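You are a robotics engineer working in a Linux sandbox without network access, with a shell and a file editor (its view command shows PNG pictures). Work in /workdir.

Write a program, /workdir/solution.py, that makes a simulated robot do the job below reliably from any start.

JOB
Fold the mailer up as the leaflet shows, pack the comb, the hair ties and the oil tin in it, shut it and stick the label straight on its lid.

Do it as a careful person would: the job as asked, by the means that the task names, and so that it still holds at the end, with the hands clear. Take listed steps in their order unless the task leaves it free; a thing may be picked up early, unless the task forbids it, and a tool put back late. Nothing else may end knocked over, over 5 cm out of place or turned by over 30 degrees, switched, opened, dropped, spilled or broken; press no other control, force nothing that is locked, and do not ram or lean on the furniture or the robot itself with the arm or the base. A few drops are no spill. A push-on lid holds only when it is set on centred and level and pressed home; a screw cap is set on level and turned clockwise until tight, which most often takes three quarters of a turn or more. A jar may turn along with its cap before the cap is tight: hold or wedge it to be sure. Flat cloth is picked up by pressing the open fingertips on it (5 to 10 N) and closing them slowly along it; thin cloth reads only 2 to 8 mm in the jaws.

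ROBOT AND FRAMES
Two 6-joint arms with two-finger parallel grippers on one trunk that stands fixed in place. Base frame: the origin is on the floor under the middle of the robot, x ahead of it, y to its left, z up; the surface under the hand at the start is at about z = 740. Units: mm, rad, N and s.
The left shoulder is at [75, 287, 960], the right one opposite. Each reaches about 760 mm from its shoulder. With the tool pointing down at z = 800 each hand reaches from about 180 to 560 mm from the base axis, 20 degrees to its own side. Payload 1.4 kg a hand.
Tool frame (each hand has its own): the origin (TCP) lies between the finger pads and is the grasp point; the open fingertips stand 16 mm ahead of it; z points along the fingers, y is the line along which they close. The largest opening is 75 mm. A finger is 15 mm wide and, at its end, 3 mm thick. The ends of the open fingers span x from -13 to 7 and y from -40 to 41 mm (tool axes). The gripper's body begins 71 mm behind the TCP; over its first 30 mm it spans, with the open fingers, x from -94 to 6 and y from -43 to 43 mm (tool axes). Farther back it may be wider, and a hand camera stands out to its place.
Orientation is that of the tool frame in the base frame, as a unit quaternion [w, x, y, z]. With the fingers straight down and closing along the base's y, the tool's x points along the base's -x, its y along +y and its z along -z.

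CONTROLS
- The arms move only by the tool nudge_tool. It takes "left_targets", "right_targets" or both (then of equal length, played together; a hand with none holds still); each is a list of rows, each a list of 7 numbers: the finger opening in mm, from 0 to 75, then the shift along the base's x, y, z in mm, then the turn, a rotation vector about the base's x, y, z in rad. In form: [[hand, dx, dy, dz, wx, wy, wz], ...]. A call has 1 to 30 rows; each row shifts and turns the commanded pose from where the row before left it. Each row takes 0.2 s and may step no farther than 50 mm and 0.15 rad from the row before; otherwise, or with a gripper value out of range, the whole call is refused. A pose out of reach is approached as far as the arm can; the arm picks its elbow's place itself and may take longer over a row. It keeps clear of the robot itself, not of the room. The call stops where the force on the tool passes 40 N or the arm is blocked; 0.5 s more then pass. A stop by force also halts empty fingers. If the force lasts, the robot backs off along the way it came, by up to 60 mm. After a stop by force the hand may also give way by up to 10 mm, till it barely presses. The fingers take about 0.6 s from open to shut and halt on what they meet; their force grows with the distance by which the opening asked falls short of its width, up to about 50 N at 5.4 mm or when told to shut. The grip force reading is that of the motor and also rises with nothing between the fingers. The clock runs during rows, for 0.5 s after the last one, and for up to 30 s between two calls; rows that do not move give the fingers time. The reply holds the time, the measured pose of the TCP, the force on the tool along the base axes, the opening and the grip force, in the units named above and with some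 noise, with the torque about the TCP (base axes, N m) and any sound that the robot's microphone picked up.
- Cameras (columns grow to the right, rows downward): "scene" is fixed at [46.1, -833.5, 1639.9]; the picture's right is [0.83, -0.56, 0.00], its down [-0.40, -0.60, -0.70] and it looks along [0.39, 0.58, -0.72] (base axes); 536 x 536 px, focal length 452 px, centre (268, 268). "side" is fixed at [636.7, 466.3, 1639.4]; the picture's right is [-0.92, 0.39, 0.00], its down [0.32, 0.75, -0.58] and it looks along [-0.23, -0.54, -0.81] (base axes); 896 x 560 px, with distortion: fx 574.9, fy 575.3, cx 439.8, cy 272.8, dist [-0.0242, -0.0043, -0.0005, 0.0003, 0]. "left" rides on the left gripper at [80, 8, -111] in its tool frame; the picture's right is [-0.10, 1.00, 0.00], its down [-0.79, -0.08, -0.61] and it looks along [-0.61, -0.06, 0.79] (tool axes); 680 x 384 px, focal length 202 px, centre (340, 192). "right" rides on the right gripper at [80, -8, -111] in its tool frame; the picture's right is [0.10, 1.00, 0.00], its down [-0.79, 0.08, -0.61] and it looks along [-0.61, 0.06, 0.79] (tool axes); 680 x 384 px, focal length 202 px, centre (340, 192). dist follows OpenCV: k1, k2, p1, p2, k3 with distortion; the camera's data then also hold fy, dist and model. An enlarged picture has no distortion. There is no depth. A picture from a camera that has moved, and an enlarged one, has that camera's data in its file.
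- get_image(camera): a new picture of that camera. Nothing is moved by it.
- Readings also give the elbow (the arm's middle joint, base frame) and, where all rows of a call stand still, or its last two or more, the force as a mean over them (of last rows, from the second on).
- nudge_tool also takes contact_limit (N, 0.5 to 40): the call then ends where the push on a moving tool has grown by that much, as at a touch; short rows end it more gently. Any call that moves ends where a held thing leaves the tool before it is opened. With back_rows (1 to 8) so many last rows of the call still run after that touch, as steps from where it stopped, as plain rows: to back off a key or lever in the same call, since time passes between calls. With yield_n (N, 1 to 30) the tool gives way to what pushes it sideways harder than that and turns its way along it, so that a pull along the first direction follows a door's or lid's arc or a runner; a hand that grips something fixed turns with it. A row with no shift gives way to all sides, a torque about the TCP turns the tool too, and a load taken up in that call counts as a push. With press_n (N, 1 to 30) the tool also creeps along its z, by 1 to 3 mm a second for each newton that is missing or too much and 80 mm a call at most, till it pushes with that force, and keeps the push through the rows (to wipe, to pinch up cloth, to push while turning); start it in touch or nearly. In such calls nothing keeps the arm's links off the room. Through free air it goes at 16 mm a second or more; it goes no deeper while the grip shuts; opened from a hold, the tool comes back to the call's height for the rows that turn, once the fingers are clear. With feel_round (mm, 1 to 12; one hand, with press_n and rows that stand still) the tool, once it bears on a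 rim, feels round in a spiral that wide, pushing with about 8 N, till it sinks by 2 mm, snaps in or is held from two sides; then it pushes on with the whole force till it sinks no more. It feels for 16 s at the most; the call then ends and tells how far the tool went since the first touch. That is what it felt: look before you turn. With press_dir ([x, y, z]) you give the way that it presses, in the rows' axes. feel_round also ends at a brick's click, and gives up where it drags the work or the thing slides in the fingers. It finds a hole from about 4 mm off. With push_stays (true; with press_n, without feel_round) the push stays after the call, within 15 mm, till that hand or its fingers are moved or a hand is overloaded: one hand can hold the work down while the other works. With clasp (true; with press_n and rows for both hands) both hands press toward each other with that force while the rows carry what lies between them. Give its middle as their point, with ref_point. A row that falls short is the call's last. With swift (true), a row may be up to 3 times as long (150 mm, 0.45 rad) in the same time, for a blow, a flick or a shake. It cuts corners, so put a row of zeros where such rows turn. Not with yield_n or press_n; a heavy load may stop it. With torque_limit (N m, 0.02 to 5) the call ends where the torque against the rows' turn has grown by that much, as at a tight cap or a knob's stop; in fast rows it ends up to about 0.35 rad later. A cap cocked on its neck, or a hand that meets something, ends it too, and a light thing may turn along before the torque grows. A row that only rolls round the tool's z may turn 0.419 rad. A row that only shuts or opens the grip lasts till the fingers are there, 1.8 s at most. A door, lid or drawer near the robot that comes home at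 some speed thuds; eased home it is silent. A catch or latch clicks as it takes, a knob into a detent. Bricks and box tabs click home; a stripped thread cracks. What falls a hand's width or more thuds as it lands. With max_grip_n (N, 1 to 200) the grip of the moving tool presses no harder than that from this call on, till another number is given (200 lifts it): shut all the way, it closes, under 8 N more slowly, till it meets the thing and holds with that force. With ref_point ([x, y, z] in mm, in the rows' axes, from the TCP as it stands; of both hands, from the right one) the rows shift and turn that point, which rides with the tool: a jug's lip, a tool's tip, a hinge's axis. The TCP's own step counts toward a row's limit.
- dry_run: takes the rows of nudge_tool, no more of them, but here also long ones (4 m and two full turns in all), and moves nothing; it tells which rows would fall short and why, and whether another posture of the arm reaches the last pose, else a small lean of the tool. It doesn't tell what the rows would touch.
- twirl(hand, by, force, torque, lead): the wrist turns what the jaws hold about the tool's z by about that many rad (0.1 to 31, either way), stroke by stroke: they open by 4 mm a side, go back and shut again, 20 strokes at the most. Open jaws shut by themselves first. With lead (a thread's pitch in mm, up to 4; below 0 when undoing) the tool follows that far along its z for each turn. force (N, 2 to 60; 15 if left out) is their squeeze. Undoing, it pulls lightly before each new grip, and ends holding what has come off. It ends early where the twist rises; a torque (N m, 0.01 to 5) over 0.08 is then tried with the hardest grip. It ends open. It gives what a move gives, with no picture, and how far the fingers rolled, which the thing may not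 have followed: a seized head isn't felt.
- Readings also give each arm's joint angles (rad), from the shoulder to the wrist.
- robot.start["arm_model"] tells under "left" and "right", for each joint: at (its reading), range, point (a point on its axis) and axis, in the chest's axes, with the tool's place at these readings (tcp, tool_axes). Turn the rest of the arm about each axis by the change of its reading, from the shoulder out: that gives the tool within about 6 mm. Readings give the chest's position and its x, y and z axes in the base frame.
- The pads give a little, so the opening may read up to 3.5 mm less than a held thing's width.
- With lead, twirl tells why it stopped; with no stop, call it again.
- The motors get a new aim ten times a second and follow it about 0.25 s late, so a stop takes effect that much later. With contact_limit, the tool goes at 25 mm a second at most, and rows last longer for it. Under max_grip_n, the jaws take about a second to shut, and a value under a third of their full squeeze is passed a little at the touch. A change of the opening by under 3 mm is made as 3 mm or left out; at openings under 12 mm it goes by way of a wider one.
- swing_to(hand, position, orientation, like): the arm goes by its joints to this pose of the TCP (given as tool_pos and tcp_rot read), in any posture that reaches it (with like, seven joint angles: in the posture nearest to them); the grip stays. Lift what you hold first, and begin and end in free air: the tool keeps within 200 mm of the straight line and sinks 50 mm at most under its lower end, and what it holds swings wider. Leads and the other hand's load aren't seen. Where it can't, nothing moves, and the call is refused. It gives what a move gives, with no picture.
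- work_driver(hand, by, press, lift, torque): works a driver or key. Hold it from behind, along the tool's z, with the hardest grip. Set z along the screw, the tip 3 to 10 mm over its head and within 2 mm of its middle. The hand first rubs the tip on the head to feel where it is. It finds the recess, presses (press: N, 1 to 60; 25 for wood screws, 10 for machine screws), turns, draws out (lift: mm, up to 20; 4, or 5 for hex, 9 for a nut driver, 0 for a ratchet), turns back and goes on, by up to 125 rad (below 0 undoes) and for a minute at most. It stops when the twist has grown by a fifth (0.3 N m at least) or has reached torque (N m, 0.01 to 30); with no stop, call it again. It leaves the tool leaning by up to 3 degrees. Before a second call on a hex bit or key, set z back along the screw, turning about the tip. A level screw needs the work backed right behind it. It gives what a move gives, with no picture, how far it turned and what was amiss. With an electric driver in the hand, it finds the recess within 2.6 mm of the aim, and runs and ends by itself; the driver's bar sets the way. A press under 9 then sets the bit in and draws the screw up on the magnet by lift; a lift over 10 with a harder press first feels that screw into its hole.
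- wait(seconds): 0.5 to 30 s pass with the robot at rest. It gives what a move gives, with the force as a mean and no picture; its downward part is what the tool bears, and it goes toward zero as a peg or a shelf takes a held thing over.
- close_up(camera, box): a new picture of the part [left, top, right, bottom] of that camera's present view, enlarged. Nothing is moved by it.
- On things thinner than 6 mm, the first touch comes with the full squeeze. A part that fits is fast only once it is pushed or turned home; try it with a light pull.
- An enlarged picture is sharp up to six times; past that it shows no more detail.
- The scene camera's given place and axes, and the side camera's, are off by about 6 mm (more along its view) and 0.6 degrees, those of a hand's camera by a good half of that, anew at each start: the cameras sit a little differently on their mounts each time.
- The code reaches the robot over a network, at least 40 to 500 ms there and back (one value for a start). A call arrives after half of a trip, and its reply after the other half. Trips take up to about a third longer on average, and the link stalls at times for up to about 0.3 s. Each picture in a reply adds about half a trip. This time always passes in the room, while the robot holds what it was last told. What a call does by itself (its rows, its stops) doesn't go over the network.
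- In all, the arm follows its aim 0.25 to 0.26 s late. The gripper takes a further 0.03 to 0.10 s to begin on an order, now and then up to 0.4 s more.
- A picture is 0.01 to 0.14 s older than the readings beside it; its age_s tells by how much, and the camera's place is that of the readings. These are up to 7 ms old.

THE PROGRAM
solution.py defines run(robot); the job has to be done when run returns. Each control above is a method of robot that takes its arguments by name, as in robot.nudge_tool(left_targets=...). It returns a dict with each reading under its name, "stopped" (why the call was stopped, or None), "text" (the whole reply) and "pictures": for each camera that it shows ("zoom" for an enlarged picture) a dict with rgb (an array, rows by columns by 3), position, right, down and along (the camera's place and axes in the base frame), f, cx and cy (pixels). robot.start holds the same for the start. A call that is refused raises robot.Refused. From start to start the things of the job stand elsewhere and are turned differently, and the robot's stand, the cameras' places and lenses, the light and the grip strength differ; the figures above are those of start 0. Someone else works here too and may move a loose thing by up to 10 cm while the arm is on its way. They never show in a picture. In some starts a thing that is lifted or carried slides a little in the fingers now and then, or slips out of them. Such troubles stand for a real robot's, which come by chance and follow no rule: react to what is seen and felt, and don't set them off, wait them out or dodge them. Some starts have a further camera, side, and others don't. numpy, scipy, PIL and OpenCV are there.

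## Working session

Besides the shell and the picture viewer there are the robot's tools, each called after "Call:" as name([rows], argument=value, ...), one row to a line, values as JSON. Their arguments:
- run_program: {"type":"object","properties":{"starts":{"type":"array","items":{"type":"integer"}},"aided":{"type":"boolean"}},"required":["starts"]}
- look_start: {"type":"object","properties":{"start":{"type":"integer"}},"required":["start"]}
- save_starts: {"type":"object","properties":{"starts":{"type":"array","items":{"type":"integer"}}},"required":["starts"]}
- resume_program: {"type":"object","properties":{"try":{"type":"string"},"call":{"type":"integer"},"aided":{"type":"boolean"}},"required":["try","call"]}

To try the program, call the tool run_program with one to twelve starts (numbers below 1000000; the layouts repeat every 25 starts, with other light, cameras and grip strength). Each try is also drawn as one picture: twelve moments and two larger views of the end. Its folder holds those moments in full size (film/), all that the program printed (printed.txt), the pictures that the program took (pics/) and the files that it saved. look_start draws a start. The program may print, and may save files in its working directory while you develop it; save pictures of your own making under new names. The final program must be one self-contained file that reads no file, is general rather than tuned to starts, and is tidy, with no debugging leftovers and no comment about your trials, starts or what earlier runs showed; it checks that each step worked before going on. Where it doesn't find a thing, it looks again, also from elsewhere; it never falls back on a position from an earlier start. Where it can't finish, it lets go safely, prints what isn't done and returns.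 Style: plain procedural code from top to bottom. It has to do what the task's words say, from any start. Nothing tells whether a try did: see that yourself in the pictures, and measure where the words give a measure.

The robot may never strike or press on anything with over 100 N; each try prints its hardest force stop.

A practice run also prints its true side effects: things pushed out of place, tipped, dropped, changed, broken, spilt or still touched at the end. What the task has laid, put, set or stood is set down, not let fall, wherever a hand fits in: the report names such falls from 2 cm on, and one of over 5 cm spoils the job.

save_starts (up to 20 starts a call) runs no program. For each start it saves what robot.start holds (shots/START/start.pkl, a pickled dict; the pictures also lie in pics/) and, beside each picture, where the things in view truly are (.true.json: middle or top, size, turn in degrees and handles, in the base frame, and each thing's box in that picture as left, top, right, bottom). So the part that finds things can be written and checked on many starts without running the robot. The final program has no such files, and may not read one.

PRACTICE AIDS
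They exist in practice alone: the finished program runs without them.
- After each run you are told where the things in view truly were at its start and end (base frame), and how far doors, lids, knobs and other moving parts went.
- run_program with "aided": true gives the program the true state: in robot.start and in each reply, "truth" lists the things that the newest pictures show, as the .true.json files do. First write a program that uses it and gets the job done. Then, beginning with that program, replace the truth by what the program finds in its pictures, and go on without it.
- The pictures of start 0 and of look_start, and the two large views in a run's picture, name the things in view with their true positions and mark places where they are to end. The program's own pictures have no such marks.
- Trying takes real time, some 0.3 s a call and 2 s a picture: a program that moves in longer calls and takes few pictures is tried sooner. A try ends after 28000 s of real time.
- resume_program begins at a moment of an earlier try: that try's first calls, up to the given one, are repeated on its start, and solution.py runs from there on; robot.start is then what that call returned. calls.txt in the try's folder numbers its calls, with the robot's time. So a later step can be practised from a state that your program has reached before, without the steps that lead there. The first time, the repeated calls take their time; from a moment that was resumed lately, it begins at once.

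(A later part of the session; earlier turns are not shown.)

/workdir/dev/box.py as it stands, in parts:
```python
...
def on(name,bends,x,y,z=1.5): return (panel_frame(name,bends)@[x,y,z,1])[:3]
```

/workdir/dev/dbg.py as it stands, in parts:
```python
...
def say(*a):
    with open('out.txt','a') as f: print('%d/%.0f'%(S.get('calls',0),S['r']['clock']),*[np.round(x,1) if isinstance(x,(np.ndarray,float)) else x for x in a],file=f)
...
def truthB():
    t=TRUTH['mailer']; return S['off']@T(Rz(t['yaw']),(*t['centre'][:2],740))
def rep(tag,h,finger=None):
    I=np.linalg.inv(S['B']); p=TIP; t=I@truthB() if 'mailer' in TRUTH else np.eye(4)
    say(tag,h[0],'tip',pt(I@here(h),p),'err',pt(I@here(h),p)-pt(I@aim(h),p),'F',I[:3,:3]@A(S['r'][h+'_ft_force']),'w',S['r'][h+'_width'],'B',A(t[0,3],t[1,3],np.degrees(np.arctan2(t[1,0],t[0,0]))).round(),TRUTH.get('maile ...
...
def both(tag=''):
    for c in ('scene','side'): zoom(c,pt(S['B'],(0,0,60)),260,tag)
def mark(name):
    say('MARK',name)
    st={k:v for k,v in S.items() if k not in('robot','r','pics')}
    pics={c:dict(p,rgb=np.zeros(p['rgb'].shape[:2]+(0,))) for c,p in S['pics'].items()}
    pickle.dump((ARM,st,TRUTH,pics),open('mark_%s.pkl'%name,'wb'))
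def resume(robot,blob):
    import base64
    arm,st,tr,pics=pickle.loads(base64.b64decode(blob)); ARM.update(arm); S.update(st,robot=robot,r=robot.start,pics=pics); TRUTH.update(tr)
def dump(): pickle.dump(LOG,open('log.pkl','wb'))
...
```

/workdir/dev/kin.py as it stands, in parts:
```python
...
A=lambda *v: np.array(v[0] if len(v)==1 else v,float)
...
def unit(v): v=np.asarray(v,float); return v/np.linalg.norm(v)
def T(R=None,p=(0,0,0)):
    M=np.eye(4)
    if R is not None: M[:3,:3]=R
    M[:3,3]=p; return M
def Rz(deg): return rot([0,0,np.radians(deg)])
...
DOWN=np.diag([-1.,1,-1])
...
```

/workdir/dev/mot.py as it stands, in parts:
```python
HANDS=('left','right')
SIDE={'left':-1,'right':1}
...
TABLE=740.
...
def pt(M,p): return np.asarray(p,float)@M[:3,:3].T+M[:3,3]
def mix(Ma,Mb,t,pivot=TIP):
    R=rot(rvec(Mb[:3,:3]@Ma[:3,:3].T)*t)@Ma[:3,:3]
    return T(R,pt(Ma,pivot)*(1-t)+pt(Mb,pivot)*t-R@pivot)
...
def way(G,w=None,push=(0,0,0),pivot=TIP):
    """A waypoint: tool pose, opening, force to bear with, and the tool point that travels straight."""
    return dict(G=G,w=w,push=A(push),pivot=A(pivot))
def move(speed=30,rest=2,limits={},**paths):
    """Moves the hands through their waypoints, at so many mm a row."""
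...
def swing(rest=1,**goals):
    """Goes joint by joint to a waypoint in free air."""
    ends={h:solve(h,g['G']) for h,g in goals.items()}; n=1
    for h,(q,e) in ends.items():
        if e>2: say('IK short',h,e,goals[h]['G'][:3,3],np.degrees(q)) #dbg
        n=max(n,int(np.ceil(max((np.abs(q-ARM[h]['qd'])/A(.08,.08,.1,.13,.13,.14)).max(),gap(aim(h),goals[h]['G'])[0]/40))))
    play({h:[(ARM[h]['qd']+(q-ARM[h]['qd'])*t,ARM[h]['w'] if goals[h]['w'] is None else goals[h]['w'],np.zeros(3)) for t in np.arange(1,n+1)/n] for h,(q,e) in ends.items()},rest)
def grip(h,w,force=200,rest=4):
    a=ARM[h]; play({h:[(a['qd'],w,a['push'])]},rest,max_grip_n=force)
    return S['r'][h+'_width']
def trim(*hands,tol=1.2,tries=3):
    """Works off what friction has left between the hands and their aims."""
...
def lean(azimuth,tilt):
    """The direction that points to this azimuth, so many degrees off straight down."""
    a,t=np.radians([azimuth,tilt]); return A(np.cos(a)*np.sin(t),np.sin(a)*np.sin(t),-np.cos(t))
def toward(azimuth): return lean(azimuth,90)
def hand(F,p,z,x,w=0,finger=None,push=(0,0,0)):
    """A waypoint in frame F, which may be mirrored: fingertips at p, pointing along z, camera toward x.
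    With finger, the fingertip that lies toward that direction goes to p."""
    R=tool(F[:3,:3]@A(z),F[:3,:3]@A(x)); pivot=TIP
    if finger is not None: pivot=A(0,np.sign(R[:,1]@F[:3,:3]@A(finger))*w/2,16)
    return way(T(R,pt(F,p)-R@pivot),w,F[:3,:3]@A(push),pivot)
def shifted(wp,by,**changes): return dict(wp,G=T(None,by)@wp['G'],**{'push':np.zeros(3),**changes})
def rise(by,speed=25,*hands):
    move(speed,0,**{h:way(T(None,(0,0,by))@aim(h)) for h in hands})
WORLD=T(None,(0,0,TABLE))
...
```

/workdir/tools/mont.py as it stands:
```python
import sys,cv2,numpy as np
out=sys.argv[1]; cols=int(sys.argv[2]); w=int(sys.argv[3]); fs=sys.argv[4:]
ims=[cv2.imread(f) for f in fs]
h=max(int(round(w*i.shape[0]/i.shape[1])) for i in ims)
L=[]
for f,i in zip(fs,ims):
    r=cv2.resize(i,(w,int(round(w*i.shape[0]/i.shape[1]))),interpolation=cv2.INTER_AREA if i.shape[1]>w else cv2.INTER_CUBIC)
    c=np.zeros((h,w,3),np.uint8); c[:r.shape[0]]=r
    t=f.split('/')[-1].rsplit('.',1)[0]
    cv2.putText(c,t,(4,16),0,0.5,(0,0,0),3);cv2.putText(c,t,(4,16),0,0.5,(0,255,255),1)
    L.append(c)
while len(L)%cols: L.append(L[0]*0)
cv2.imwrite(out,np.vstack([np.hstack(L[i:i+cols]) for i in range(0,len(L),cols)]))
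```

```bash
cd /workdir; cat dev/cal22.py dev/dbg.py dev/e8.py tools/mk.sh tools/out.sh tools/blob.py tools/geo.py tools/t1.py
```

```text
CAL={'left': [-1.443, 0.894, 0.428, -0.131, -0.229, 2.407, 1.111, 1.517, -0.011, 0.25, -1.145, 0.11, -3.05, -1.251, -3.697, 0.156, 0.091, 0.117], 'right': [1.348, 0.831, 0.395, -4.236, -0.164, -1.247, -1.111, -1.517, 4.627, -0.195, -0.676, 0.102, 0.797, 1.324, 5.583, 0.112, 0.198, 0.084]}
B0=A([[0.3907, 0.92052, 0.0, 319.90088], [-0.92052, 0.3907, 0.0, 3.24493], [0.0, 0.0, 1.0, 740.0], [0.0, 0.0, 0.0, 1.0]])
np.set_printoptions(suppress=True,linewidth=200,precision=1)
LOG=[]; TRACE=[]; TRUTH={}
def say(*a):
    with open('out.txt','a') as f: print('%d/%.0f'%(S.get('calls',0),S['r']['clock']),*[np.round(x,1) if isinstance(x,(np.ndarray,float)) else x for x in a],file=f)
def note(r):
    S['calls']=S.get('calls',0)+1
    for t in r.get('truth') or []: TRUTH[t['name']]=dict(t,at=S['calls'])
    if r.get('stopped'): say('STOPPED',r['stopped'])
    x=[l for l in r['text'].split('\n') if not l.startswith(('clock','left_','right_','chest','left joints','right joints','truth'))]
    if x and 'left_width' in r: say('TEXT',x)
def short(n): return ''.join(w[0] for w in n.split()[1:]) if n!='mailer lid' else 'lid'
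def angles(): return ' '.join('%s%s%.0f'%(short(n),'=' if t['at']==S['calls'] else '~',t['now']) for n,t in sorted(TRUTH.items()) if 'now' in t and abs(t['now'])>1)
def truthB():
    t=TRUTH['mailer']; return S['off']@T(Rz(t['yaw']),(*t['centre'][:2],740))
def rep(tag,h,finger=None):
    I=np.linalg.inv(S['B']); p=TIP; t=I@truthB() if 'mailer' in TRUTH else np.eye(4)
    say(tag,h[0],'tip',pt(I@here(h),p),'err',pt(I@here(h),p)-pt(I@aim(h),p),'F',I[:3,:3]@A(S['r'][h+'_ft_force']),'w',S['r'][h+'_width'],'B',A(t[0,3],t[1,3],np.degrees(np.arctan2(t[1,0],t[0,0]))).round(),TRUTH.get('mailer',{}).get('centre',[0,0,0])[2],angles())
def shot(cam,box=None,tag=''):
    r=S['robot'].close_up(camera=cam,box=[int(v) for v in box]) if box is not None else S['robot'].get_image(camera=cam)
    note(r); p=r['pictures']['zoom' if box is not None else cam]
    LOG.append(dict(cam=cam,tag=tag,p=p,r={k:v for k,v in S['r'].items() if k.startswith(('left_','right_','clock'))},truth=r.get('truth'),lead={h:ARM[h]['lead'].copy() for h in HANDS}))
    return p
def zoom(cam,P,rad,tag=''):
    p=S['pics'][cam]; u,z=proj(p,cam_T(p),A(P)); r=rad*p['f']/z; H,Wd=p['rgb'].shape[:2]
    return shot(cam,[max(0,u[0]-r),max(0,u[1]-r),min(Wd,u[0]+r),min(H,u[1]+r)],tag)
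def both(tag=''):
    for c in ('scene','side'): zoom(c,pt(S['B'],(0,0,60)),260,tag)
def mark(name):
    say('MARK',name)
    st={k:v for k,v in S.items() if k not in('robot','r','pics')}
    pics={c:dict(p,rgb=np.zeros(p['rgb'].shape[:2]+(0,))) for c,p in S['pics'].items()}
    pickle.dump((ARM,st,TRUTH,pics),open('mark_%s.pkl'%name,'wb'))
def resume(robot,blob):
    import base64
    arm,st,tr,pics=pickle.loads(base64.b64decode(blob)); ARM.update(arm); S.update(st,robot=robot,r=robot.start,pics=pics); TRUTH.update(tr)
def dump(): pickle.dump(LOG,open('log.pkl','wb'))
def begin22(robot):
    setup(robot); S['pics']=robot.start['pictures']; S['calls']=-1; note(robot.start); S['B']=B0
    for h in HANDS: ARM[h]['cal']=A(CAL[h])
    S['off']=np.eye(4); S['off']=B0@np.linalg.inv(truthB())
REST={'left':way(T(Rz(-20)@DOWN,(300,330,960))),'right':way(T(Rz(20)@DOWN,(280,-300,960)))}
def tpose(n):
    t=TRUTH[n]; return S['off']@T(Rz(t['yaw']),(*t['centre'][:2],740))
def carry(n,width,to,tilt,yaw):
    h='left'; F=tpose(n); az=0 if F[0,0]>0 else 180
    if n=='oil tin': F=T(Rz(-10),F[:3,3]); az=0
    g=hand(F,(0,0,3),lean(az,tilt),toward(az+180),75)
    swing(left=shifted(g,(0,0,90))); move(12,3,left=g); grip(h,0,15,6); rep('got',h)
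    rise(70,20,h); p=hand(T(Rz(yaw),(*to,740)),(0,0,4),lean(0,tilt),toward(180),0)
    move(left=shifted(p,(0,0,70))); move(10,2,left=p); grip(h,75); rise(90,25,h)
def slide(B1,pl,pr):
    B=S['B']
    def at(B,p,h,z,F): s=SIDE[h]; return hand(WORLD,pt(B,(*p,z))-(0,0,TABLE),lean(90*s,15),toward(180+60*s),0,push=F)
    P=dict(left=pl,right=pr)
    swing(**{h:at(B,P[h],h,60,(0,0,0)) for h in HANDS})
    move(12,1,**{h:[at(B,P[h],h,4,(0,0,0)),at(B,P[h],h,2,(0,0,-8))] for h in HANDS})
    move(10,3,**{h:[at(mix(B,B1,t,np.zeros(3)),P[h],h,2,(0,0,-8)) for t in np.linspace(0.2,1,5)] for h in HANDS})
    S['B']=B1
    for h in HANDS: rep('slid',h)
    move(15,0,**{h:[at(B1,P[h],h,3,(0,0,0)),at(B1,P[h],h,80,(0,0,0))] for h in HANDS})
    S['B']=truthB(); say(S['B'][:3,3],TRUTH['mailer']['yaw'])
def run(robot):
    begin22(robot)
    swing(right=REST['right'])
    carry('hair ties',48,(300,520),0,30); carry('oil tin',52,(220,450),0,30); carry('comb',40,(430,500),30,20)
    slide(T(Rz(-50),(345,70,740)),(-110,20),(110,-20))
    swing(**REST); both(); mark('A')
    dump()
cd /workdir; cat dev/kin.py dev/vis0.py dev/box.py dev/mot.py dev/cal22.py dev/dbg.py "$@" > solution.py; python3 -m py_compile solution.py
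cd /workdir; d=$(ls -d runs/* | tail -1); echo $d; cut -c1-${1:-230} $d/out.txt | sed 's/  */ /g; s/\[ /[/g'; ls $d/pics/*zoom.png >/dev/null 2>&1 && python3 tools/mont.py view/a.png ${2:-4} ${3:-420} $d/pics/*zoom.png
import sys,base64,glob
d=glob.glob(f'/workdir/runs/{int(sys.argv[1]):03d}_*')[0]
open('/workdir/dev/blob.py','w').write('BLOB=%r\n'%base64.b64encode(open(f'{d}/mark_{sys.argv[2]}.pkl','rb').read()).decode())
print(d,[l for l in open(d+'/out.txt') if 'MARK '+sys.argv[2] in l])
import sys; sys.path.insert(0,'/workdir/tools')
from common import *
for f in ('kin','vis0','box'): exec(open(f'/workdir/dev/{f}.py').read())
np.set_printoptions(suppress=True,linewidth=200,precision=0)
ST=start(22); ARMS={h:make_arm(ST,h) for h in('left','right')}
def hand_pts(w,h):
    P=[]
    for d in (0,6,11,18,25,33,42,50,58,64):
        t=np.interp(d,[0,11,25,42,64],[2.5,4,8,17,31]); x0=np.interp(d,[0,45,55,66],[-5,-43,-58,-94])
        for s in(1,-1):
            for x in np.linspace(x0,6,2+int((6-x0)/15)):
                for y in (0,t): P.append((x,s*min(w/2+y,max(43,w/2+8)),16-d,0,d))
    for x in np.linspace(-94,6,6):
        for y in np.linspace(-45,45,5):
            for z in(-52,-85): P.append((x,y,z,0,16-z))
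    for z in range(-95,-190,-18): P.append((-44,0,z,31,16-z))
    for x in range(-10,70,12): P.append((x,0,-115,6,130))
    P.append((82,8 if h=='left' else -8,-116,19,130))
    return A(P)
def arm_pts(h,q,w):
    M,P,X=fk(ARMS[h],q,True); H=hand_pts(w,h); out=[np.c_[H[:,:3]@M[:3,:3].T+M[:3,3],H[:,3:]]]
    c=(M@[-44,0,-166.6,1])[:3]; u=X[4]*np.sign(X[4]@(P[4]-c))
    L=[(*(c+u*k),34,200) for k in(45,62)]+[(*(P[3]+(c+u*40-P[3])*k),34,250) for k in(0,.4)]
    L+=[(*(P[2]+(P[3]-P[2])*k),32,300) for k in np.linspace(0,1,8)]+[(*(P[1]+(P[2]-P[1])*k),36,400) for k in np.linspace(.3,1,6)]
    return np.vstack(out+[A(L)])
GRID={}
for n,(_,_,_,poly) in PANELS.items():
    m=np.ones((1000,1000),np.uint8); cv2.fillPoly(m,[np.int32(np.round(poly+500))],0); GRID[n]=cv2.distanceTransform(m,cv2.DIST_L2,5)
def d_box(P,B,bends,dmin=15,skip=()):
    P=P[P[:,4]>=dmin]; best=(999,None,0)
    for n in PANELS:
        if n in skip: continue
        M=B@panel_frame(n,bends); L=(P[:,:3]-M[:3,3])@M[:3,:3]; i=np.clip(np.int32(np.round(L[:,:2]+500)),0,999)
        d=np.hypot(GRID[n][i[:,1],i[:,0]],L[:,2]-1.5)-1.5-P[:,3]; k=d.argmin()
        if d[k]<best[0]: best=(round(float(d[k])),n,int(P[k,4]))
    return best
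def d_plat(P):
    P=P[P[:,4]<400]; e=np.maximum(np.c_[P[:,0]-157,P[:,2]-845],0); return (np.linalg.norm(e,axis=1)-P[:,3]).min()
def d_arms(P,Q): return (np.linalg.norm(P[:,None,:3]-Q[None,:,:3],axis=2)-P[:,None,3]-Q[None,:,3]).min()
def solve(h,G,q=None):
    a=ARMS[h]; s=1 if h=='right' else -1; best=None
    seeds=[q] if q is not None else []
    seeds+=[A(0.7,0.7,1.3,0.8,1.57,j6) for j6 in(0.7,-1.5,1.9)]
    for q0 in seeds:
        q1,e=ik(a,G,q0,0,0.0)
        if best is None or e<best[1]: best=(q1,e)
        if e<1: break
    q1,e=best; m=np.degrees(np.minimum(q1-a['lo'],a['hi']-q1))
    return q1,e,m
def tool(z,x):
    z=unit(z); x=unit(A(x)-z*(z@A(x))); return A([x,np.cross(z,x),z]).T
def tip(R,p,at=(0,0,16)): return T(R,A(p)-R@A(at))
def station(x,y,yaw=-90): return T(Rz(yaw),(x,y,740))
def check(h,G,w,B,bends,other=None,q=None,dmin=15,skip=()):
    q,e,m=solve(h,B@G,q); P=arm_pts(h,q,w); Q=P[P[:,4]>=dmin]
    return dict(q=q,e=round(e),jm=round(m.min()),j=int(m.argmin())+1,box=d_box(P,B,bends,dmin,skip),tab=round((Q[:,2]-Q[:,3]).min()-740),plat=round(d_plat(P)),arm=round(d_arms(P,other)) if other is not None else 999,P=P)
def show(r): return 'q=%s e=%d jm=%d(j%d) box=%s tab=%d plat=%d arm=%d'%(np.degrees(r['q']),r['e'],r['jm'],r['j'],r['box'],r['tab'],r['plat'],r['arm'])
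def draw(B,bends,Ps,eye=(900,-500,1200),size=500,f=900,at=None):
    at=B[:3,3]+[0,0,70] if at is None else A(at); z=unit(at-A(eye)); x=unit(np.cross(z,[0,0,1])); C=T(A([x,np.cross(z,x),z]).T,eye); p=dict(cx=size/2,cy=size/2,f=f)
    im=np.full((size,size,3),255,np.uint8); items=[]
    for n,(_,_,_,poly) in PANELS.items():
        M=B@panel_frame(n,bends); uv,d=proj(p,C,np.c_[poly,np.full(len(poly),1.5)]@M[:3,:3].T+M[:3,3]); cv2.polylines(im,[np.int32(uv)],True,(150,60,230),1,cv2.LINE_AA)
    for P,c in zip(Ps,((200,80,0),(0,130,0),(0,0,0))):
        uv,d=proj(p,C,P[:,:3])
        for u,dd,r in zip(uv,d,P[:,3]): cv2.circle(im,tuple(map(int,u)),max(1,int(r*f/max(dd,50))),c,1,cv2.LINE_AA)
    return im
TIP=A(0,0,16)
def pt(M,p): return np.asarray(p,float)@M[:3,:3].T+M[:3,3]
_m=open('/workdir/dev/mot.py').read(); exec(_m[_m.index('def way('):_m.index('def move(')]); exec(_m[_m.index('def tool('):_m.index('def shifted(')]); exec(_m[_m.index('def mirror('):])
def chk(h,wp,B,bends,other=None,q=None,**k): return check(h,np.linalg.inv(B)@wp['G'],wp['w'],B,bends,other,q,**k)
from geo import *
for B in (station(345,60,-55),station(345,60,-75)):
    print('station',B[:3,3])
    for l in (-3,25,35): print('H wing',l,show(chk('left',hand(B,(-87,193,3),lean(180,l),toward(-90),56,finger=(1,0,0)),B,{})))
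    an=chk('right',hand(B,(70,-35,3),lean(160,40),toward(-70),0),B,{}); print('anchor',show(an))
    for th in (90,110,120,130): print('  lid',th,d_box(an['P'],B,{'back':th},30,skip=('base',('outer',1))))
    an2=chk('right',hand(B,(185,0,3),lean(180,25),toward(0),60),B,{}); print('anchor2',show(an2),[d_box(an2['P'],B,{'back':th},30,skip=(('inner',1),)) for th in(120,140,165)])
    for p,az,t in (((-150,190,2),0,55),((-115,180,25),-10,60),((-80,160,50),-30,65),((-60,120,70),-45,65)):
        print(p,show(chk('left',hand(B,p,lean(az,t),toward(az-90)),B,{},an['P'])))
    for th,az,t in ((60,-55,65),(75,-55,60),(90,-50,55),(110,-45,45),(130,-45,35),(150,-45,25),(165,-45,20)):
        b={'back':th}; p=on('back',b,-40,111,-2)
        print(th,show(chk('left',hand(B,p,lean(az,t),toward(az-90)),B,b,an['P'] if th<120 else an2['P'])))
```

```bash
cd /workdir; cat runs/021_start22/calls.txt | cut -c1-120; tools/out.sh 200 2 600; ls view shots | head -80
```

```text
1 2.9 s nudge_tool
2 5.2 s nudge_tool
3 8.1 s nudge_tool
4 12.0 s nudge_tool
5 13.5 s nudge_tool
6 15.9 s nudge_tool
7 18.4 s nudge_tool
8 20.3 s nudge_tool
9 21.8 s nudge_tool
10 25.1 s nudge_tool
11 28.0 s nudge_tool
12 31.7 s nudge_tool
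13 33.4 s nudge_tool
14 36.4 s nudge_tool
15 38.9 s nudge_tool
16 40.8 s nudge_tool
17 42.3 s nudge_tool
18 45.6 s nudge_tool
19 48.5 s nudge_tool
20 53.0 s nudge_tool
21 54.8 s nudge_tool
22 57.7 s nudge_tool
23 60.2 s nudge_tool
24 62.1 s nudge_tool
25 63.6 s nudge_tool
26 67.3 s nudge_tool
27 69.6 s nudge_tool
28 73.0 s nudge_tool
29 75.3 s nudge_tool
30 78.2 s nudge_tool
31 78.4 s close_up
32 78.7 s close_up
shots:
0
1
10
11
12
13
14
15
16
17
18
19
2
20
21
22
23
24
3
4
5
6
7
8
9

view:
a.png
b.png
scenes0.png
scenes1.png
scenes2.png
top_scene.png
top_side.pngbash: tools/out.sh: Permission denied
```

View /workdir/start0/pics/000_side.png

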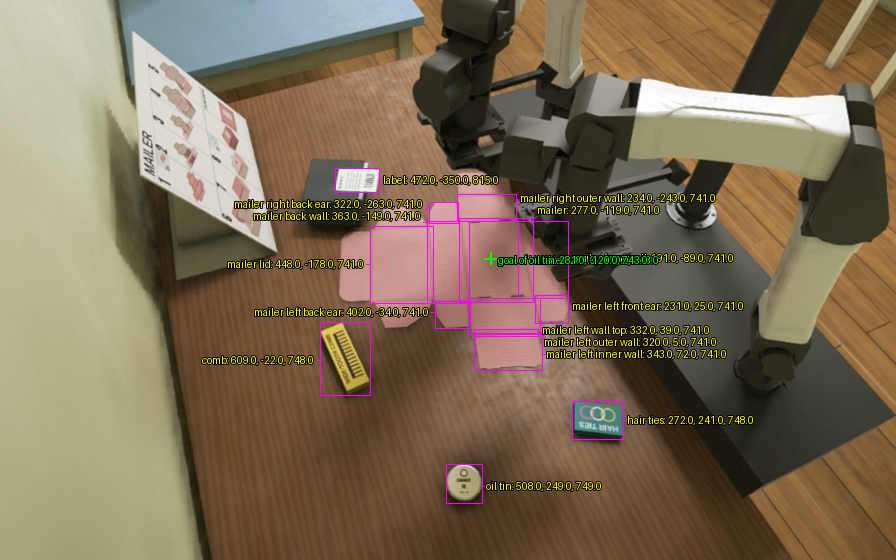

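```bash
cd /workdir; chmod +x tools/*.sh; tools/out.sh 200 2 600; ls runs/003_start11/pics runs/004_start11/pics runs/005_start22/pics
```

```text
runs/021_start22
4/12 got l tip [-328.5 263.6 0.3] err [-2.4 0.4 -2.7] F [-0.6 -1.5 2.2] w 47.2 B [0. 0. 0.] 741.0 
12/32 got l tip [-207.4 132. 1. ] err [1.3 -2.8 -2.1] F [-0.3 0.7 3.3] w 51.5 B [0. 0. 0.] 741.0 
20/53 got l tip [-182.6 405.2 3.8] err [3.2 0.3 0.8] F [-0.2 -2.2 4.6] w 39.2 B [0. 0. 0.] 741.0 
28/73 slid l tip [-92.9 15.4 3.9] err [17.1 -4.5 1.9] F [4.8 -1.6 4.4] w 0.0 B [20. -33. -14.] 741.0 
28/73 slid r tip [119. -80.2 1.9] err [9. -60.2 -0.1] F [1.6 -8.9 12.5] w 0.0 B [20. -33. -14.] 741.0 
29/75 [338.2 45.6 740. ] -62.0
32/78 MARK A
runs/003_start11/pics:
000_left.json
000_left.png
000_right.json
000_right.png
000_scene.json
000_scene.png
000_side.json
000_side.png
001_zoom.json
001_zoom.png
002_zoom.json
002_zoom.png
003_zoom.json
003_zoom.png
004_zoom.json
004_zoom.png
005_zoom.json
005_zoom.png
006_zoom.json
006_zoom.png
007_zoom.json
007_zoom.png

runs/004_start11/pics:
000_left.json
000_left.png
000_right.json
000_right.png
000_scene.json
000_scene.png
000_side.json
000_side.png
001_zoom.json
001_zoom.png
002_zoom.json
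002_zoom.png
003_zoom.json
003_zoom.png
004_zoom.json
004_zoom.png
005_zoom.json
005_zoom.png
006_zoom.json
006_zoom.png
007_zoom.json
007_zoom.png
008_zoom.json
008_zoom.png

runs/005_start22/pics:
000_left.json
000_left.png
000_right.json
000_right.png
000_scene.json
000_scene.png
000_side.json
000_side.png
002_zoom.json
002_zoom.png
003_zoom.json
003_zoom.png
004_zoom.json
004_zoom.png
005_zoom.json
005_zoom.png
006_zoom.json
006_zoom.png
007_zoom.json
007_zoom.png
008_zoom.json
008_zoom.png
009_zoom.json
009_zoom.png
011_zoom.json
011_zoom.png
012_zoom.json
012_zoom.png
```

View /workdir/view/a.png

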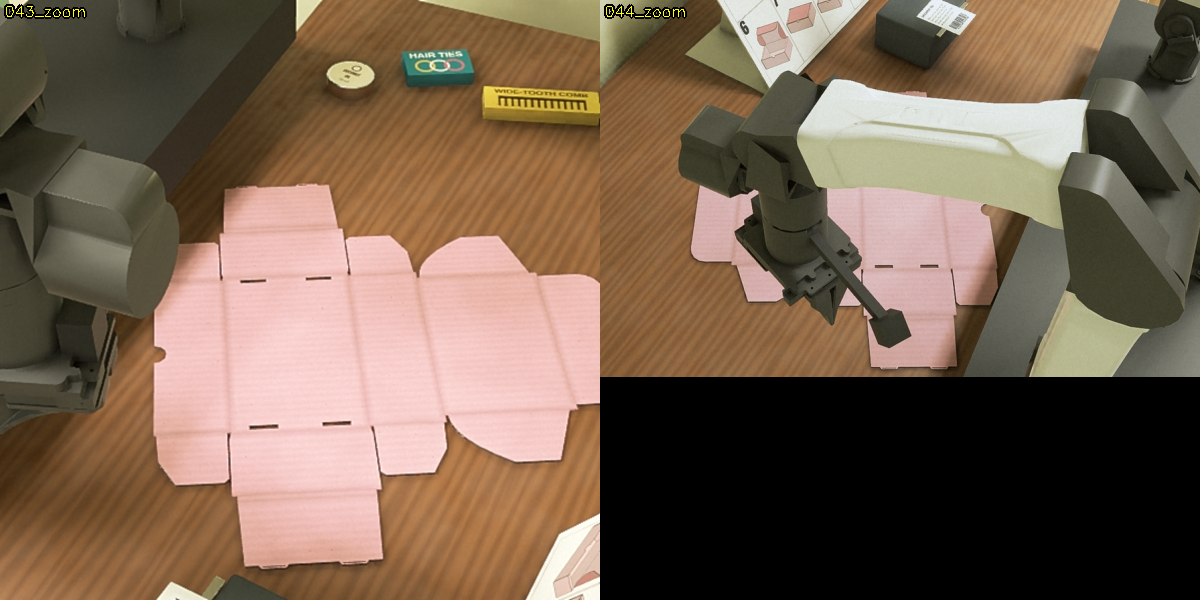

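```bash
cd /workdir; python3 tools/mont.py view/b.png 4 400 runs/004_start11/pics/00[1-8]_zoom.png
```

```text
(no output)
```

View /workdir/view/b.png

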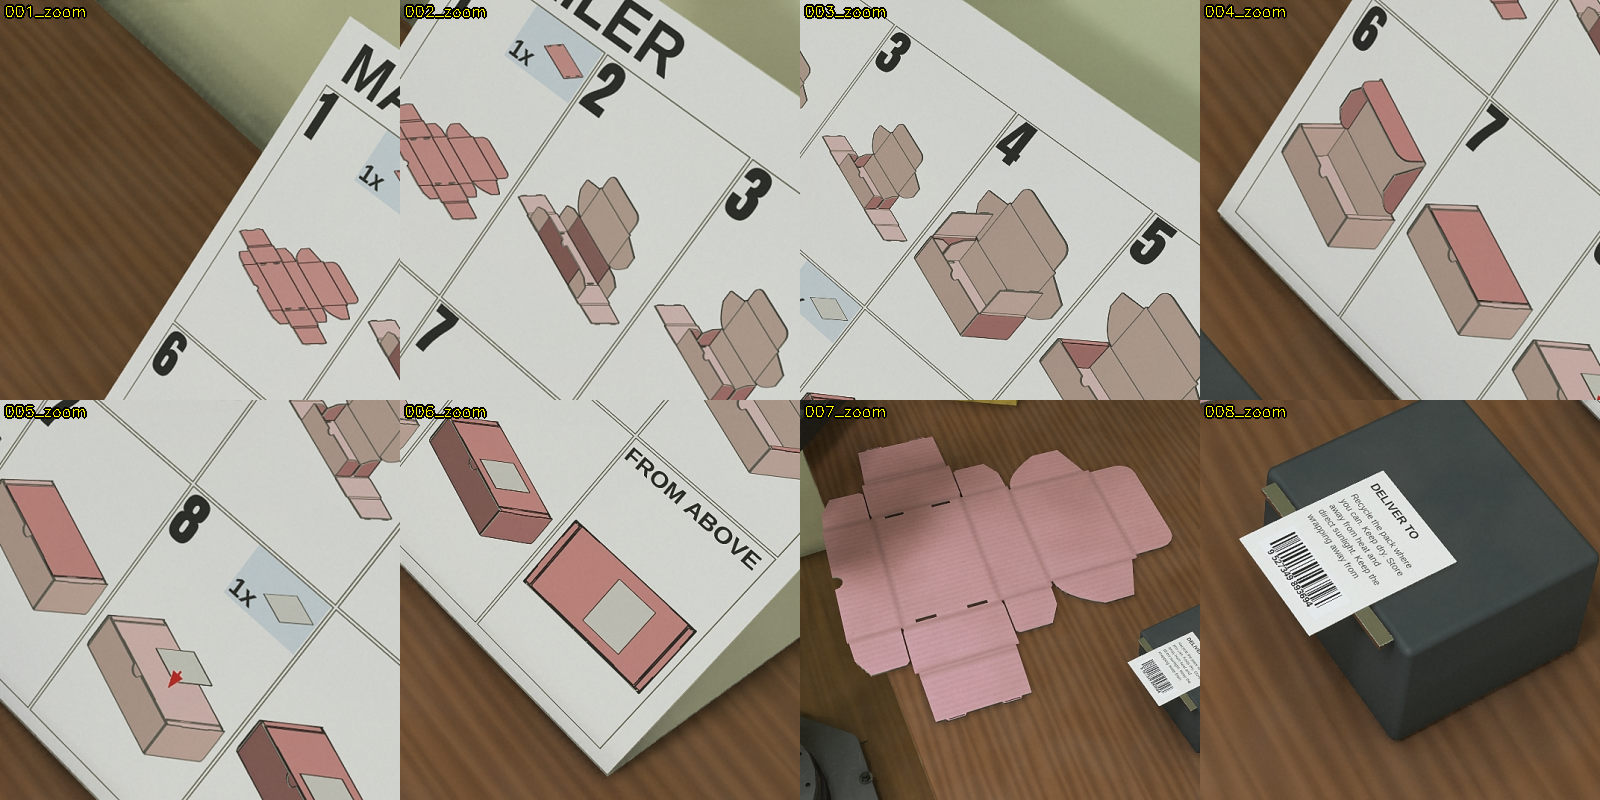

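```bash
cd /workdir; python3 tools/blob.py 21 A
cat > dev/s1.py <<'E'
REST={'left':way(T(Rz(-20)@DOWN,(300,330,960))),'right':way(T(Rz(20)@DOWN,(280,-300,960)))}
def slide(B1,pl,pr,N=5):
    B=S['B']; P=dict(left=pl,right=pr)
    def at(B,h,z,F=(0,0,0)): s=SIDE[h]; return hand(WORLD,pt(B,(*P[h],z))-(0,0,TABLE),lean(90*s,15),toward(180+60*s),0,push=F)
    def drag(h,t):
        Ba,Bb=mix(B,B1,t-0.05,np.zeros(3)),mix(B,B1,t,np.zeros(3))
        return at(Bb,h,3,0.7*N*unit(pt(Bb,(*P[h],0))-pt(Ba,(*P[h],0)))-(0,0,N))
    swing(**{h:at(B,h,60) for h in HANDS})
    move(12,2,**{h:[at(B,h,6),at(B,h,3,(0,0,-N))] for h in HANDS})
    for h in HANDS: rep('down',h)
    move(8,3,**{h:[drag(h,t) for t in np.linspace(0,1,6)] for h in HANDS})
    S['B']=B1
    for h in HANDS: rep('slid',h)
    move(15,0,**{h:[at(B1,h,4),at(B1,h,80)] for h in HANDS})
    S['B']=truthB(); say(S['B'][:3,3],TRUTH['mailer']['yaw'])
def anchor(h,F,p,z,x,w=0,force=15):
    g=hand(F,(*p,3),z,x,w); swing(**{h:shifted(g,(0,0,70))})
    move(15,1,**{h:[shifted(g,(0,0,6)),dict(g,push=A(0,0,-force))]}); rep('anchor',h)
def lever(h,F,p,out,x,angle=30):
    """Finger A on the card at p, finger B beyond the edge in direction out (azimuth)."""
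    f=-toward(out)
    g=hand(F,(*p,3),lean(out,-3),toward(x),70,finger=f)
    swing(**{h:shifted(g,(0,0,60))}); move(12,2,**{h:shifted(g,(0,0,8))}); trim(h); rep('above',h)
    move(6,2,**{h:dict(g,push=A(0,0,-9))}); rep('pressed',h)
    w=grip(h,0,8,5); rep('shut',h)
    steps=[dict(hand(F,(*(A(p)+toward(out)[:2]*(70-w)/2),3),lean(out,l),toward(x),w,finger=f,push=(0,0,-9)),w=0) for l in np.linspace(-3,angle,5)]
    move(5,2,**{h:steps}); rep('rolled',h)
    grip(h,75,200,2); rep('open',h); rise(50,20,h); rep('up',h)
E
cat > dev/e9.py <<'E'
def run(robot):
    resume(robot,BLOB)
    slide(T(Rz(-55),(345,60,740)),(-110,20),(110,-20))
    B=S['B']
    anchor('right',B,(70,-35),lean(160,40),toward(-70))
    lever('left',B,(-78,193),180,-90,30)
    both(); mark('B')
    h='left'
    g=hand(B,(-165,190,1),lean(0,55),toward(-90),0)
    swing(left=shifted(g,(0,0,50))); move(12,2,left=dict(g,push=A(0,0,-2))); rep('table',h)
    for p,az,t in (((-130,190,1),0,55),((-115,180,25),-10,60),((-80,160,50),-30,65),((-60,120,70),-45,65)):
        move(8,1,left=hand(B,p,lean(az,t),toward(az-90))); rep(str(p),h)
    both()
    for th,az,t in ((60,-55,65),(75,-55,60),(90,-50,55),(105,-45,45)):
        move(8,2,left=hand(B,on('back',{'back':th},-40,111,-2),lean(az,t),toward(az-90))); rep(str(th),h)
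    both()
    dump()
E
tools/mk.sh dev/blob.py dev/s1.py dev/e9.py
```

```text
/workdir/runs/021_start22 ['32/78 MARK A\n']
```

Call:
resume_program(try="021_start22", call=32, aided=true)

```text
start 22: the program ran to its end; ended at 141 s after 30 calls; force stops 1, the hardest at 40 N; side effects: kit box is still touched; picture: runs/022_start22/film.png
truly, at the start (base frame, mm): mailer middle [313.0, -4.0, 741.0], turned -68.0 degrees; comb middle [619.0, 320.0, 748.0], turned 14.0 degrees; mailer inside top [317.0, -2.0, 743.0], turned -68.0 degrees; hair ties middle [435.0, 397.0, 748.0], turned 43.0 degrees; oil tin middle [360.0, 240.0, 749.0], turned -49.0 degrees; label middle [412.0, -304.0, 815.0], turned -96.0 degrees; mailer front wall middle [228.0, -37.0, 741.0], turned to 0.0 degrees (shut 90.0, open 0.0); mailer left inner wall middle [239.0, 184.0, 741.0], turned to 0.0 degrees (shut 90.0, open 0.0); mailer left back ear middle [352.0, 142.0, 741.0], turned to 0.0 degrees (shut 90.0, open 0.0); mailer left wall top middle [252.0, 152.0, 741.0], turned to 0.0 degrees (shut 90.0, open 0.0); mailer right front ear middle [274.0, -149.0, 741.0], turned to -0.0 degrees (shut 90.0, open 0.0); mailer left outer wall middle [265.0, 118.0, 741.0], turned to -0.0 degrees (shut 90.0, open 0.0); mailer left front ear middle [185.0, 76.0, 741.0], turned to -0.0 degrees (shut 90.0, open 0.0); mailer right outer wall middle [362.0, -125.0, 741.0], turned to -0.0 degrees (shut 90.0, open 0.0); mailer left lid wing middle [442.0, 167.0, 741.0], turned to 0.0 degrees (shut 90.0, open 0.0); mailer back wall middle [399.0, 30.0, 741.0], turned to -0.0 degrees (shut 90.0, open 0.0)
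truly, at the end (base frame, mm): mailer middle [344.0, 53.0, 742.0], turned -57.0 degrees; comb middle [432.0, 489.0, 748.0], turned 19.0 degrees; mailer inside top [347.0, 56.0, 743.0], turned -57.0 degrees; hair ties middle [304.0, 512.0, 748.0], turned 28.0 degrees; oil tin middle [224.0, 446.0, 749.0], turned -8.0 degrees; label middle [412.0, -304.0, 815.0], turned -96.0 degrees; mailer right front ear middle [335.0, -97.0, 742.0], turned to 0.1 degrees (shut 90.0, open 0.0); mailer right outer wall middle [416.0, -56.0, 742.0], turned to 0.1 degrees (shut 90.0, open 0.0); mailer left back ear middle [353.0, 204.0, 742.0], turned to 0.1 degrees (shut 90.0, open 0.0); mailer front wall middle [268.0, 3.0, 742.0], turned to 0.3 degrees (shut 90.0, open 0.0); mailer right wall top middle [435.0, -86.0, 742.0], turned to 0.4 degrees (shut 90.0, open 0.0); mailer back wall middle [421.0, 104.0, 742.0], turned to -0.0 degrees (shut 90.0, open 0.0); mailer left outer wall middle [272.0, 163.0, 742.0], turned to 0.1 degrees (shut 90.0, open 0.0); mailer right inner wall middle [455.0, -116.0, 742.0], turned to -0.0 degrees (shut 90.0, open 0.0); mailer left wall top middle [252.0, 193.0, 742.0], turned to 0.1 degrees (shut 90.0, open 0.0); mailer right back ear middle [486.0, 1.0, 742.0], turned to 0.1 degrees (shut 90.0, open 0.0)
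truly, parts that move: mailer front wall turns from 90 (shut) to 0 (open) degrees: 0 at the start, 0 to 0.3 on the way, 0.3 at the end; mailer left inner wall turns from 90 (shut) to 0 (open) degrees: 0 at the start, 0 to 0 on the way, 0 at the end; mailer left back ear turns from 90 (shut) to 0 (open) degrees: 0 at the start, 0 to 0.1 on the way, 0.1 at the end; mailer left wall top turns from 90 (shut) to 0 (open) degrees: 0 at the start, 0 to 0.2 on the way, 0.1 at the end; mailer right front ear turns from 90 (shut) to 0 (open) degrees: -0 at the start, -0 to 0.1 on the way, 0.1 at the end; mailer left outer wall turns from 90 (shut) to 0 (open) degrees: -0 at the start, -0 to 0.1 on the way, 0.1 at the end; mailer left front ear turns from 90 (shut) to 0 (open) degrees: -0 at the start, -0 to -0 on the way, 0 at the end; mailer right outer wall turns from 90 (shut) to 0 (open) degrees: -0 at the start, -0 to 0.1 on the way, 0.1 at the end
```

```bash
cd /workdir; tools/out.sh 200 4 420
```

```text
runs/022_start22
34/84 down l tip [-114.7 17.1 3.1] err [-4.7 -2.9 0.1] F [-0.8 0.3 7.8] w 0.0 B [0. 0. -0.] 741.0 
34/84 down r tip [109.1 -23.6 3.1] err [-0.9 -3.6 0.1] F [0.4 0.9 9.8] w 0.0 B [0. 0. -0.] 741.0 
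35/86 slid l tip [-118.2 19. 3.2] err [-8.2 -1. 0.2] F [3.7 -0.6 6.2] w 0.0 B [1. 3. -0.] 741.0 
35/86 slid r tip [109.7 -12.7 2.9] err [-0.3 7.4 -0. ] F [0.8 -5.5 4.9] w 0.0 B [1. 3. -0.] 741.0 
36/89 [347.9 60.7 740. ] -56.0
38/93 anchor r tip [70.1 -39.3 3.2] err [0.1 -4.3 0.2] F [1.1 -2. 19.5] w 0.0 B [0. 0. 0.] 741.0 
41/101 above l tip [-114.2 192.9 9.6] err [-1.2 -0. 0.4] F [-0.4 -0.4 -1.6] w 70.4 B [0. 0. 0.] 741.0 
42/103 pressed l tip [-116. 194.3 -0.1] err [-3. 1.3 -1.3] F [1. 0.3 13.1] w 70.4 B [0. 0. 0.] 741.0 
43/110 shut l tip [-115.8 193.2 -0.4] err [-2.8 0.2 -1.5] F [0.3 1.8 13. ] w 62.8 B [-1. 1. 0.] 741.0 
44/114 rolled l tip [-102.2 194.4 9. ] err [6.6 1.4 -9.7] F [-2.2 -2.6 8.1] w 24.8 B [-0. 1. 0.] 741.0 llw=4
45/116 open l tip [-121.7 193.9 23.5] err [-12.9 0.9 4.8] F [-0.9 2.9 3.8] w 74.2 B [-0. 1. 0.] 741.0 llw=3
45/116 IK short left 22.8 [448.2 254. 822.6] [12.4 65.1 46.8 86.3 110.2 47.3]
46/118 up l tip [-96.8 211.5 63.6] err [-0.1 6.6 2.8] F [0.4 -0.5 -0.3] w 74.5 B [-0. 1. 0.] 741.0 llw=3
48/118 MARK B
50/124 table l tip [-166.7 185.7 2.1] err [-1.7 -4.2 1.2] F [-3.5 -2.9 4.7] w 0.0 B [-0. 1. 0.] 741.0 llw=3
51/126 STOPPED stopped in row 6 (left hand): the force on the tool passed its limit at 40 N (the readings are from after the stop); the commanded pose is now the measured one
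51/126 TEXT ['stops so far: 1, the hardest at 40 N', 'stopped in row 6 (left hand): the force on the tool passed its limit at 40 N (the readings are from after the stop); the commanded pose is now the
51/126 (-130, 190, 1) l tip [-149.5 192.6 6.5] err [-19.5 2.7 5.5] F [0.9 -0. 0. ] w 0.0 B [1. 2. -1.] 742.0 llw=6
52/128 TEXT ['stops so far: 1, the hardest at 40 N']
52/128 (-115, 180, 25) l tip [-141.5 184.5 32.3] err [-26.5 4.5 7.3] F [1. -2.4 0.5] w 0.0 B [1. 2. -1.] 742.0 llw=6
53/130 TEXT ['stops so far: 1, the hardest at 40 N']
53/130 (-80, 160, 50) l tip [-105.7 164. 57. ] err [-25.7 4. 7. ] F [-0.6 -3. 1.6] w 0.0 B [1. 2. -1.] 742.0 llw=6
54/132 TEXT ['stops so far: 1, the hardest at 40 N']
54/132 (-60, 120, 70) l tip [-85.7 123.7 78.3] err [-25.7 3.7 8.3] F [-1.9 -3.1 0.7] w 0.0 B [1. 2. -1.] 742.0 llw=6
57/135 TEXT ['stops so far: 1, the hardest at 40 N']
57/135 60 l tip [-65.5 91.5 52.4] err [-25.4 3.6 7.6] F [-0.9 -2.8 1.2] w 0.0 B [1. 2. -1.] 742.0 llw=6
58/137 TEXT ['stops so far: 1, the hardest at 40 N']
58/137 75 l tip [-63.4 80.9 64. ] err [-23.4 5.1 13.2] F [0.8 2.1 -1.7] w 0.0 B [1. 2. -1.] 742.0 llw=6
59/138 TEXT ['stops so far: 1, the hardest at 40 N']
59/138 90 l tip [-63.7 66.7 65.9] err [-23.7 4.2 12.4] F [0.9 2.3 0.6] w 0.0 B [1. 2. -1.] 742.0 llw=6
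60/140 TEXT ['stops so far: 1, the hardest at 40 N']
60/140 105 l tip [-63.6 53.1 64. ] err [-23.6 4.2 11.4] F [1.6 3.7 -0.2] w 0.0 B [1. 2. -1.] 742.0 llw~6
```

```bash
cd /workdir; ls runs | tail -3; cat runs/022_start22/calls.txt | tail -32 | tr '\n' ';'; grep -n "llw\|wing" runs/022_start22/printed.txt | head; ls runs/022_start22 runs/022_start22/film
```

```text
020_start22
021_start22
022_start22
31 78.4 s close_up;32 78.7 s close_up;33 81.5 s nudge_tool;34 84.0 s nudge_tool;35 86.5 s nudge_tool;36 89.0 s nudge_tool;37 90.7 s nudge_tool;38 93.4 s nudge_tool;39 98.0 s nudge_tool;40 100.1 s nudge_tool;41 101.4 s nudge_tool;42 103.1 s nudge_tool;43 109.8 s nudge_tool;44 114.3 s nudge_tool;45 116.5 s nudge_tool;46 118.0 s nudge_tool;47 118.2 s close_up;48 118.5 s close_up;49 122.3 s nudge_tool;50 124.4 s nudge_tool;51 126.1 s nudge_tool;52 127.9 s nudge_tool;53 130.0 s nudge_tool;54 132.4 s nudge_tool;55 132.6 s close_up;56 132.9 s close_up;57 135.3 s nudge_tool;58 136.8 s nudge_tool;59 138.3 s nudge_tool;60 140.2 s nudge_tool;61 140.4 s close_up;62 140.7 s close_up;runs/022_start22:
calls.txt
film
film.png
log.pkl
mark_B.pkl
out.txt
pics
printed.txt
solution.py

runs/022_start22/film:
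00_0s.png
01_12s.png
02_25s.png
03_39s.png
04_53s.png
05_67s.png
06_73s.png
07_84s.png
08_98s.png
09_116s.png
10_132s.png
11_141s.png
```

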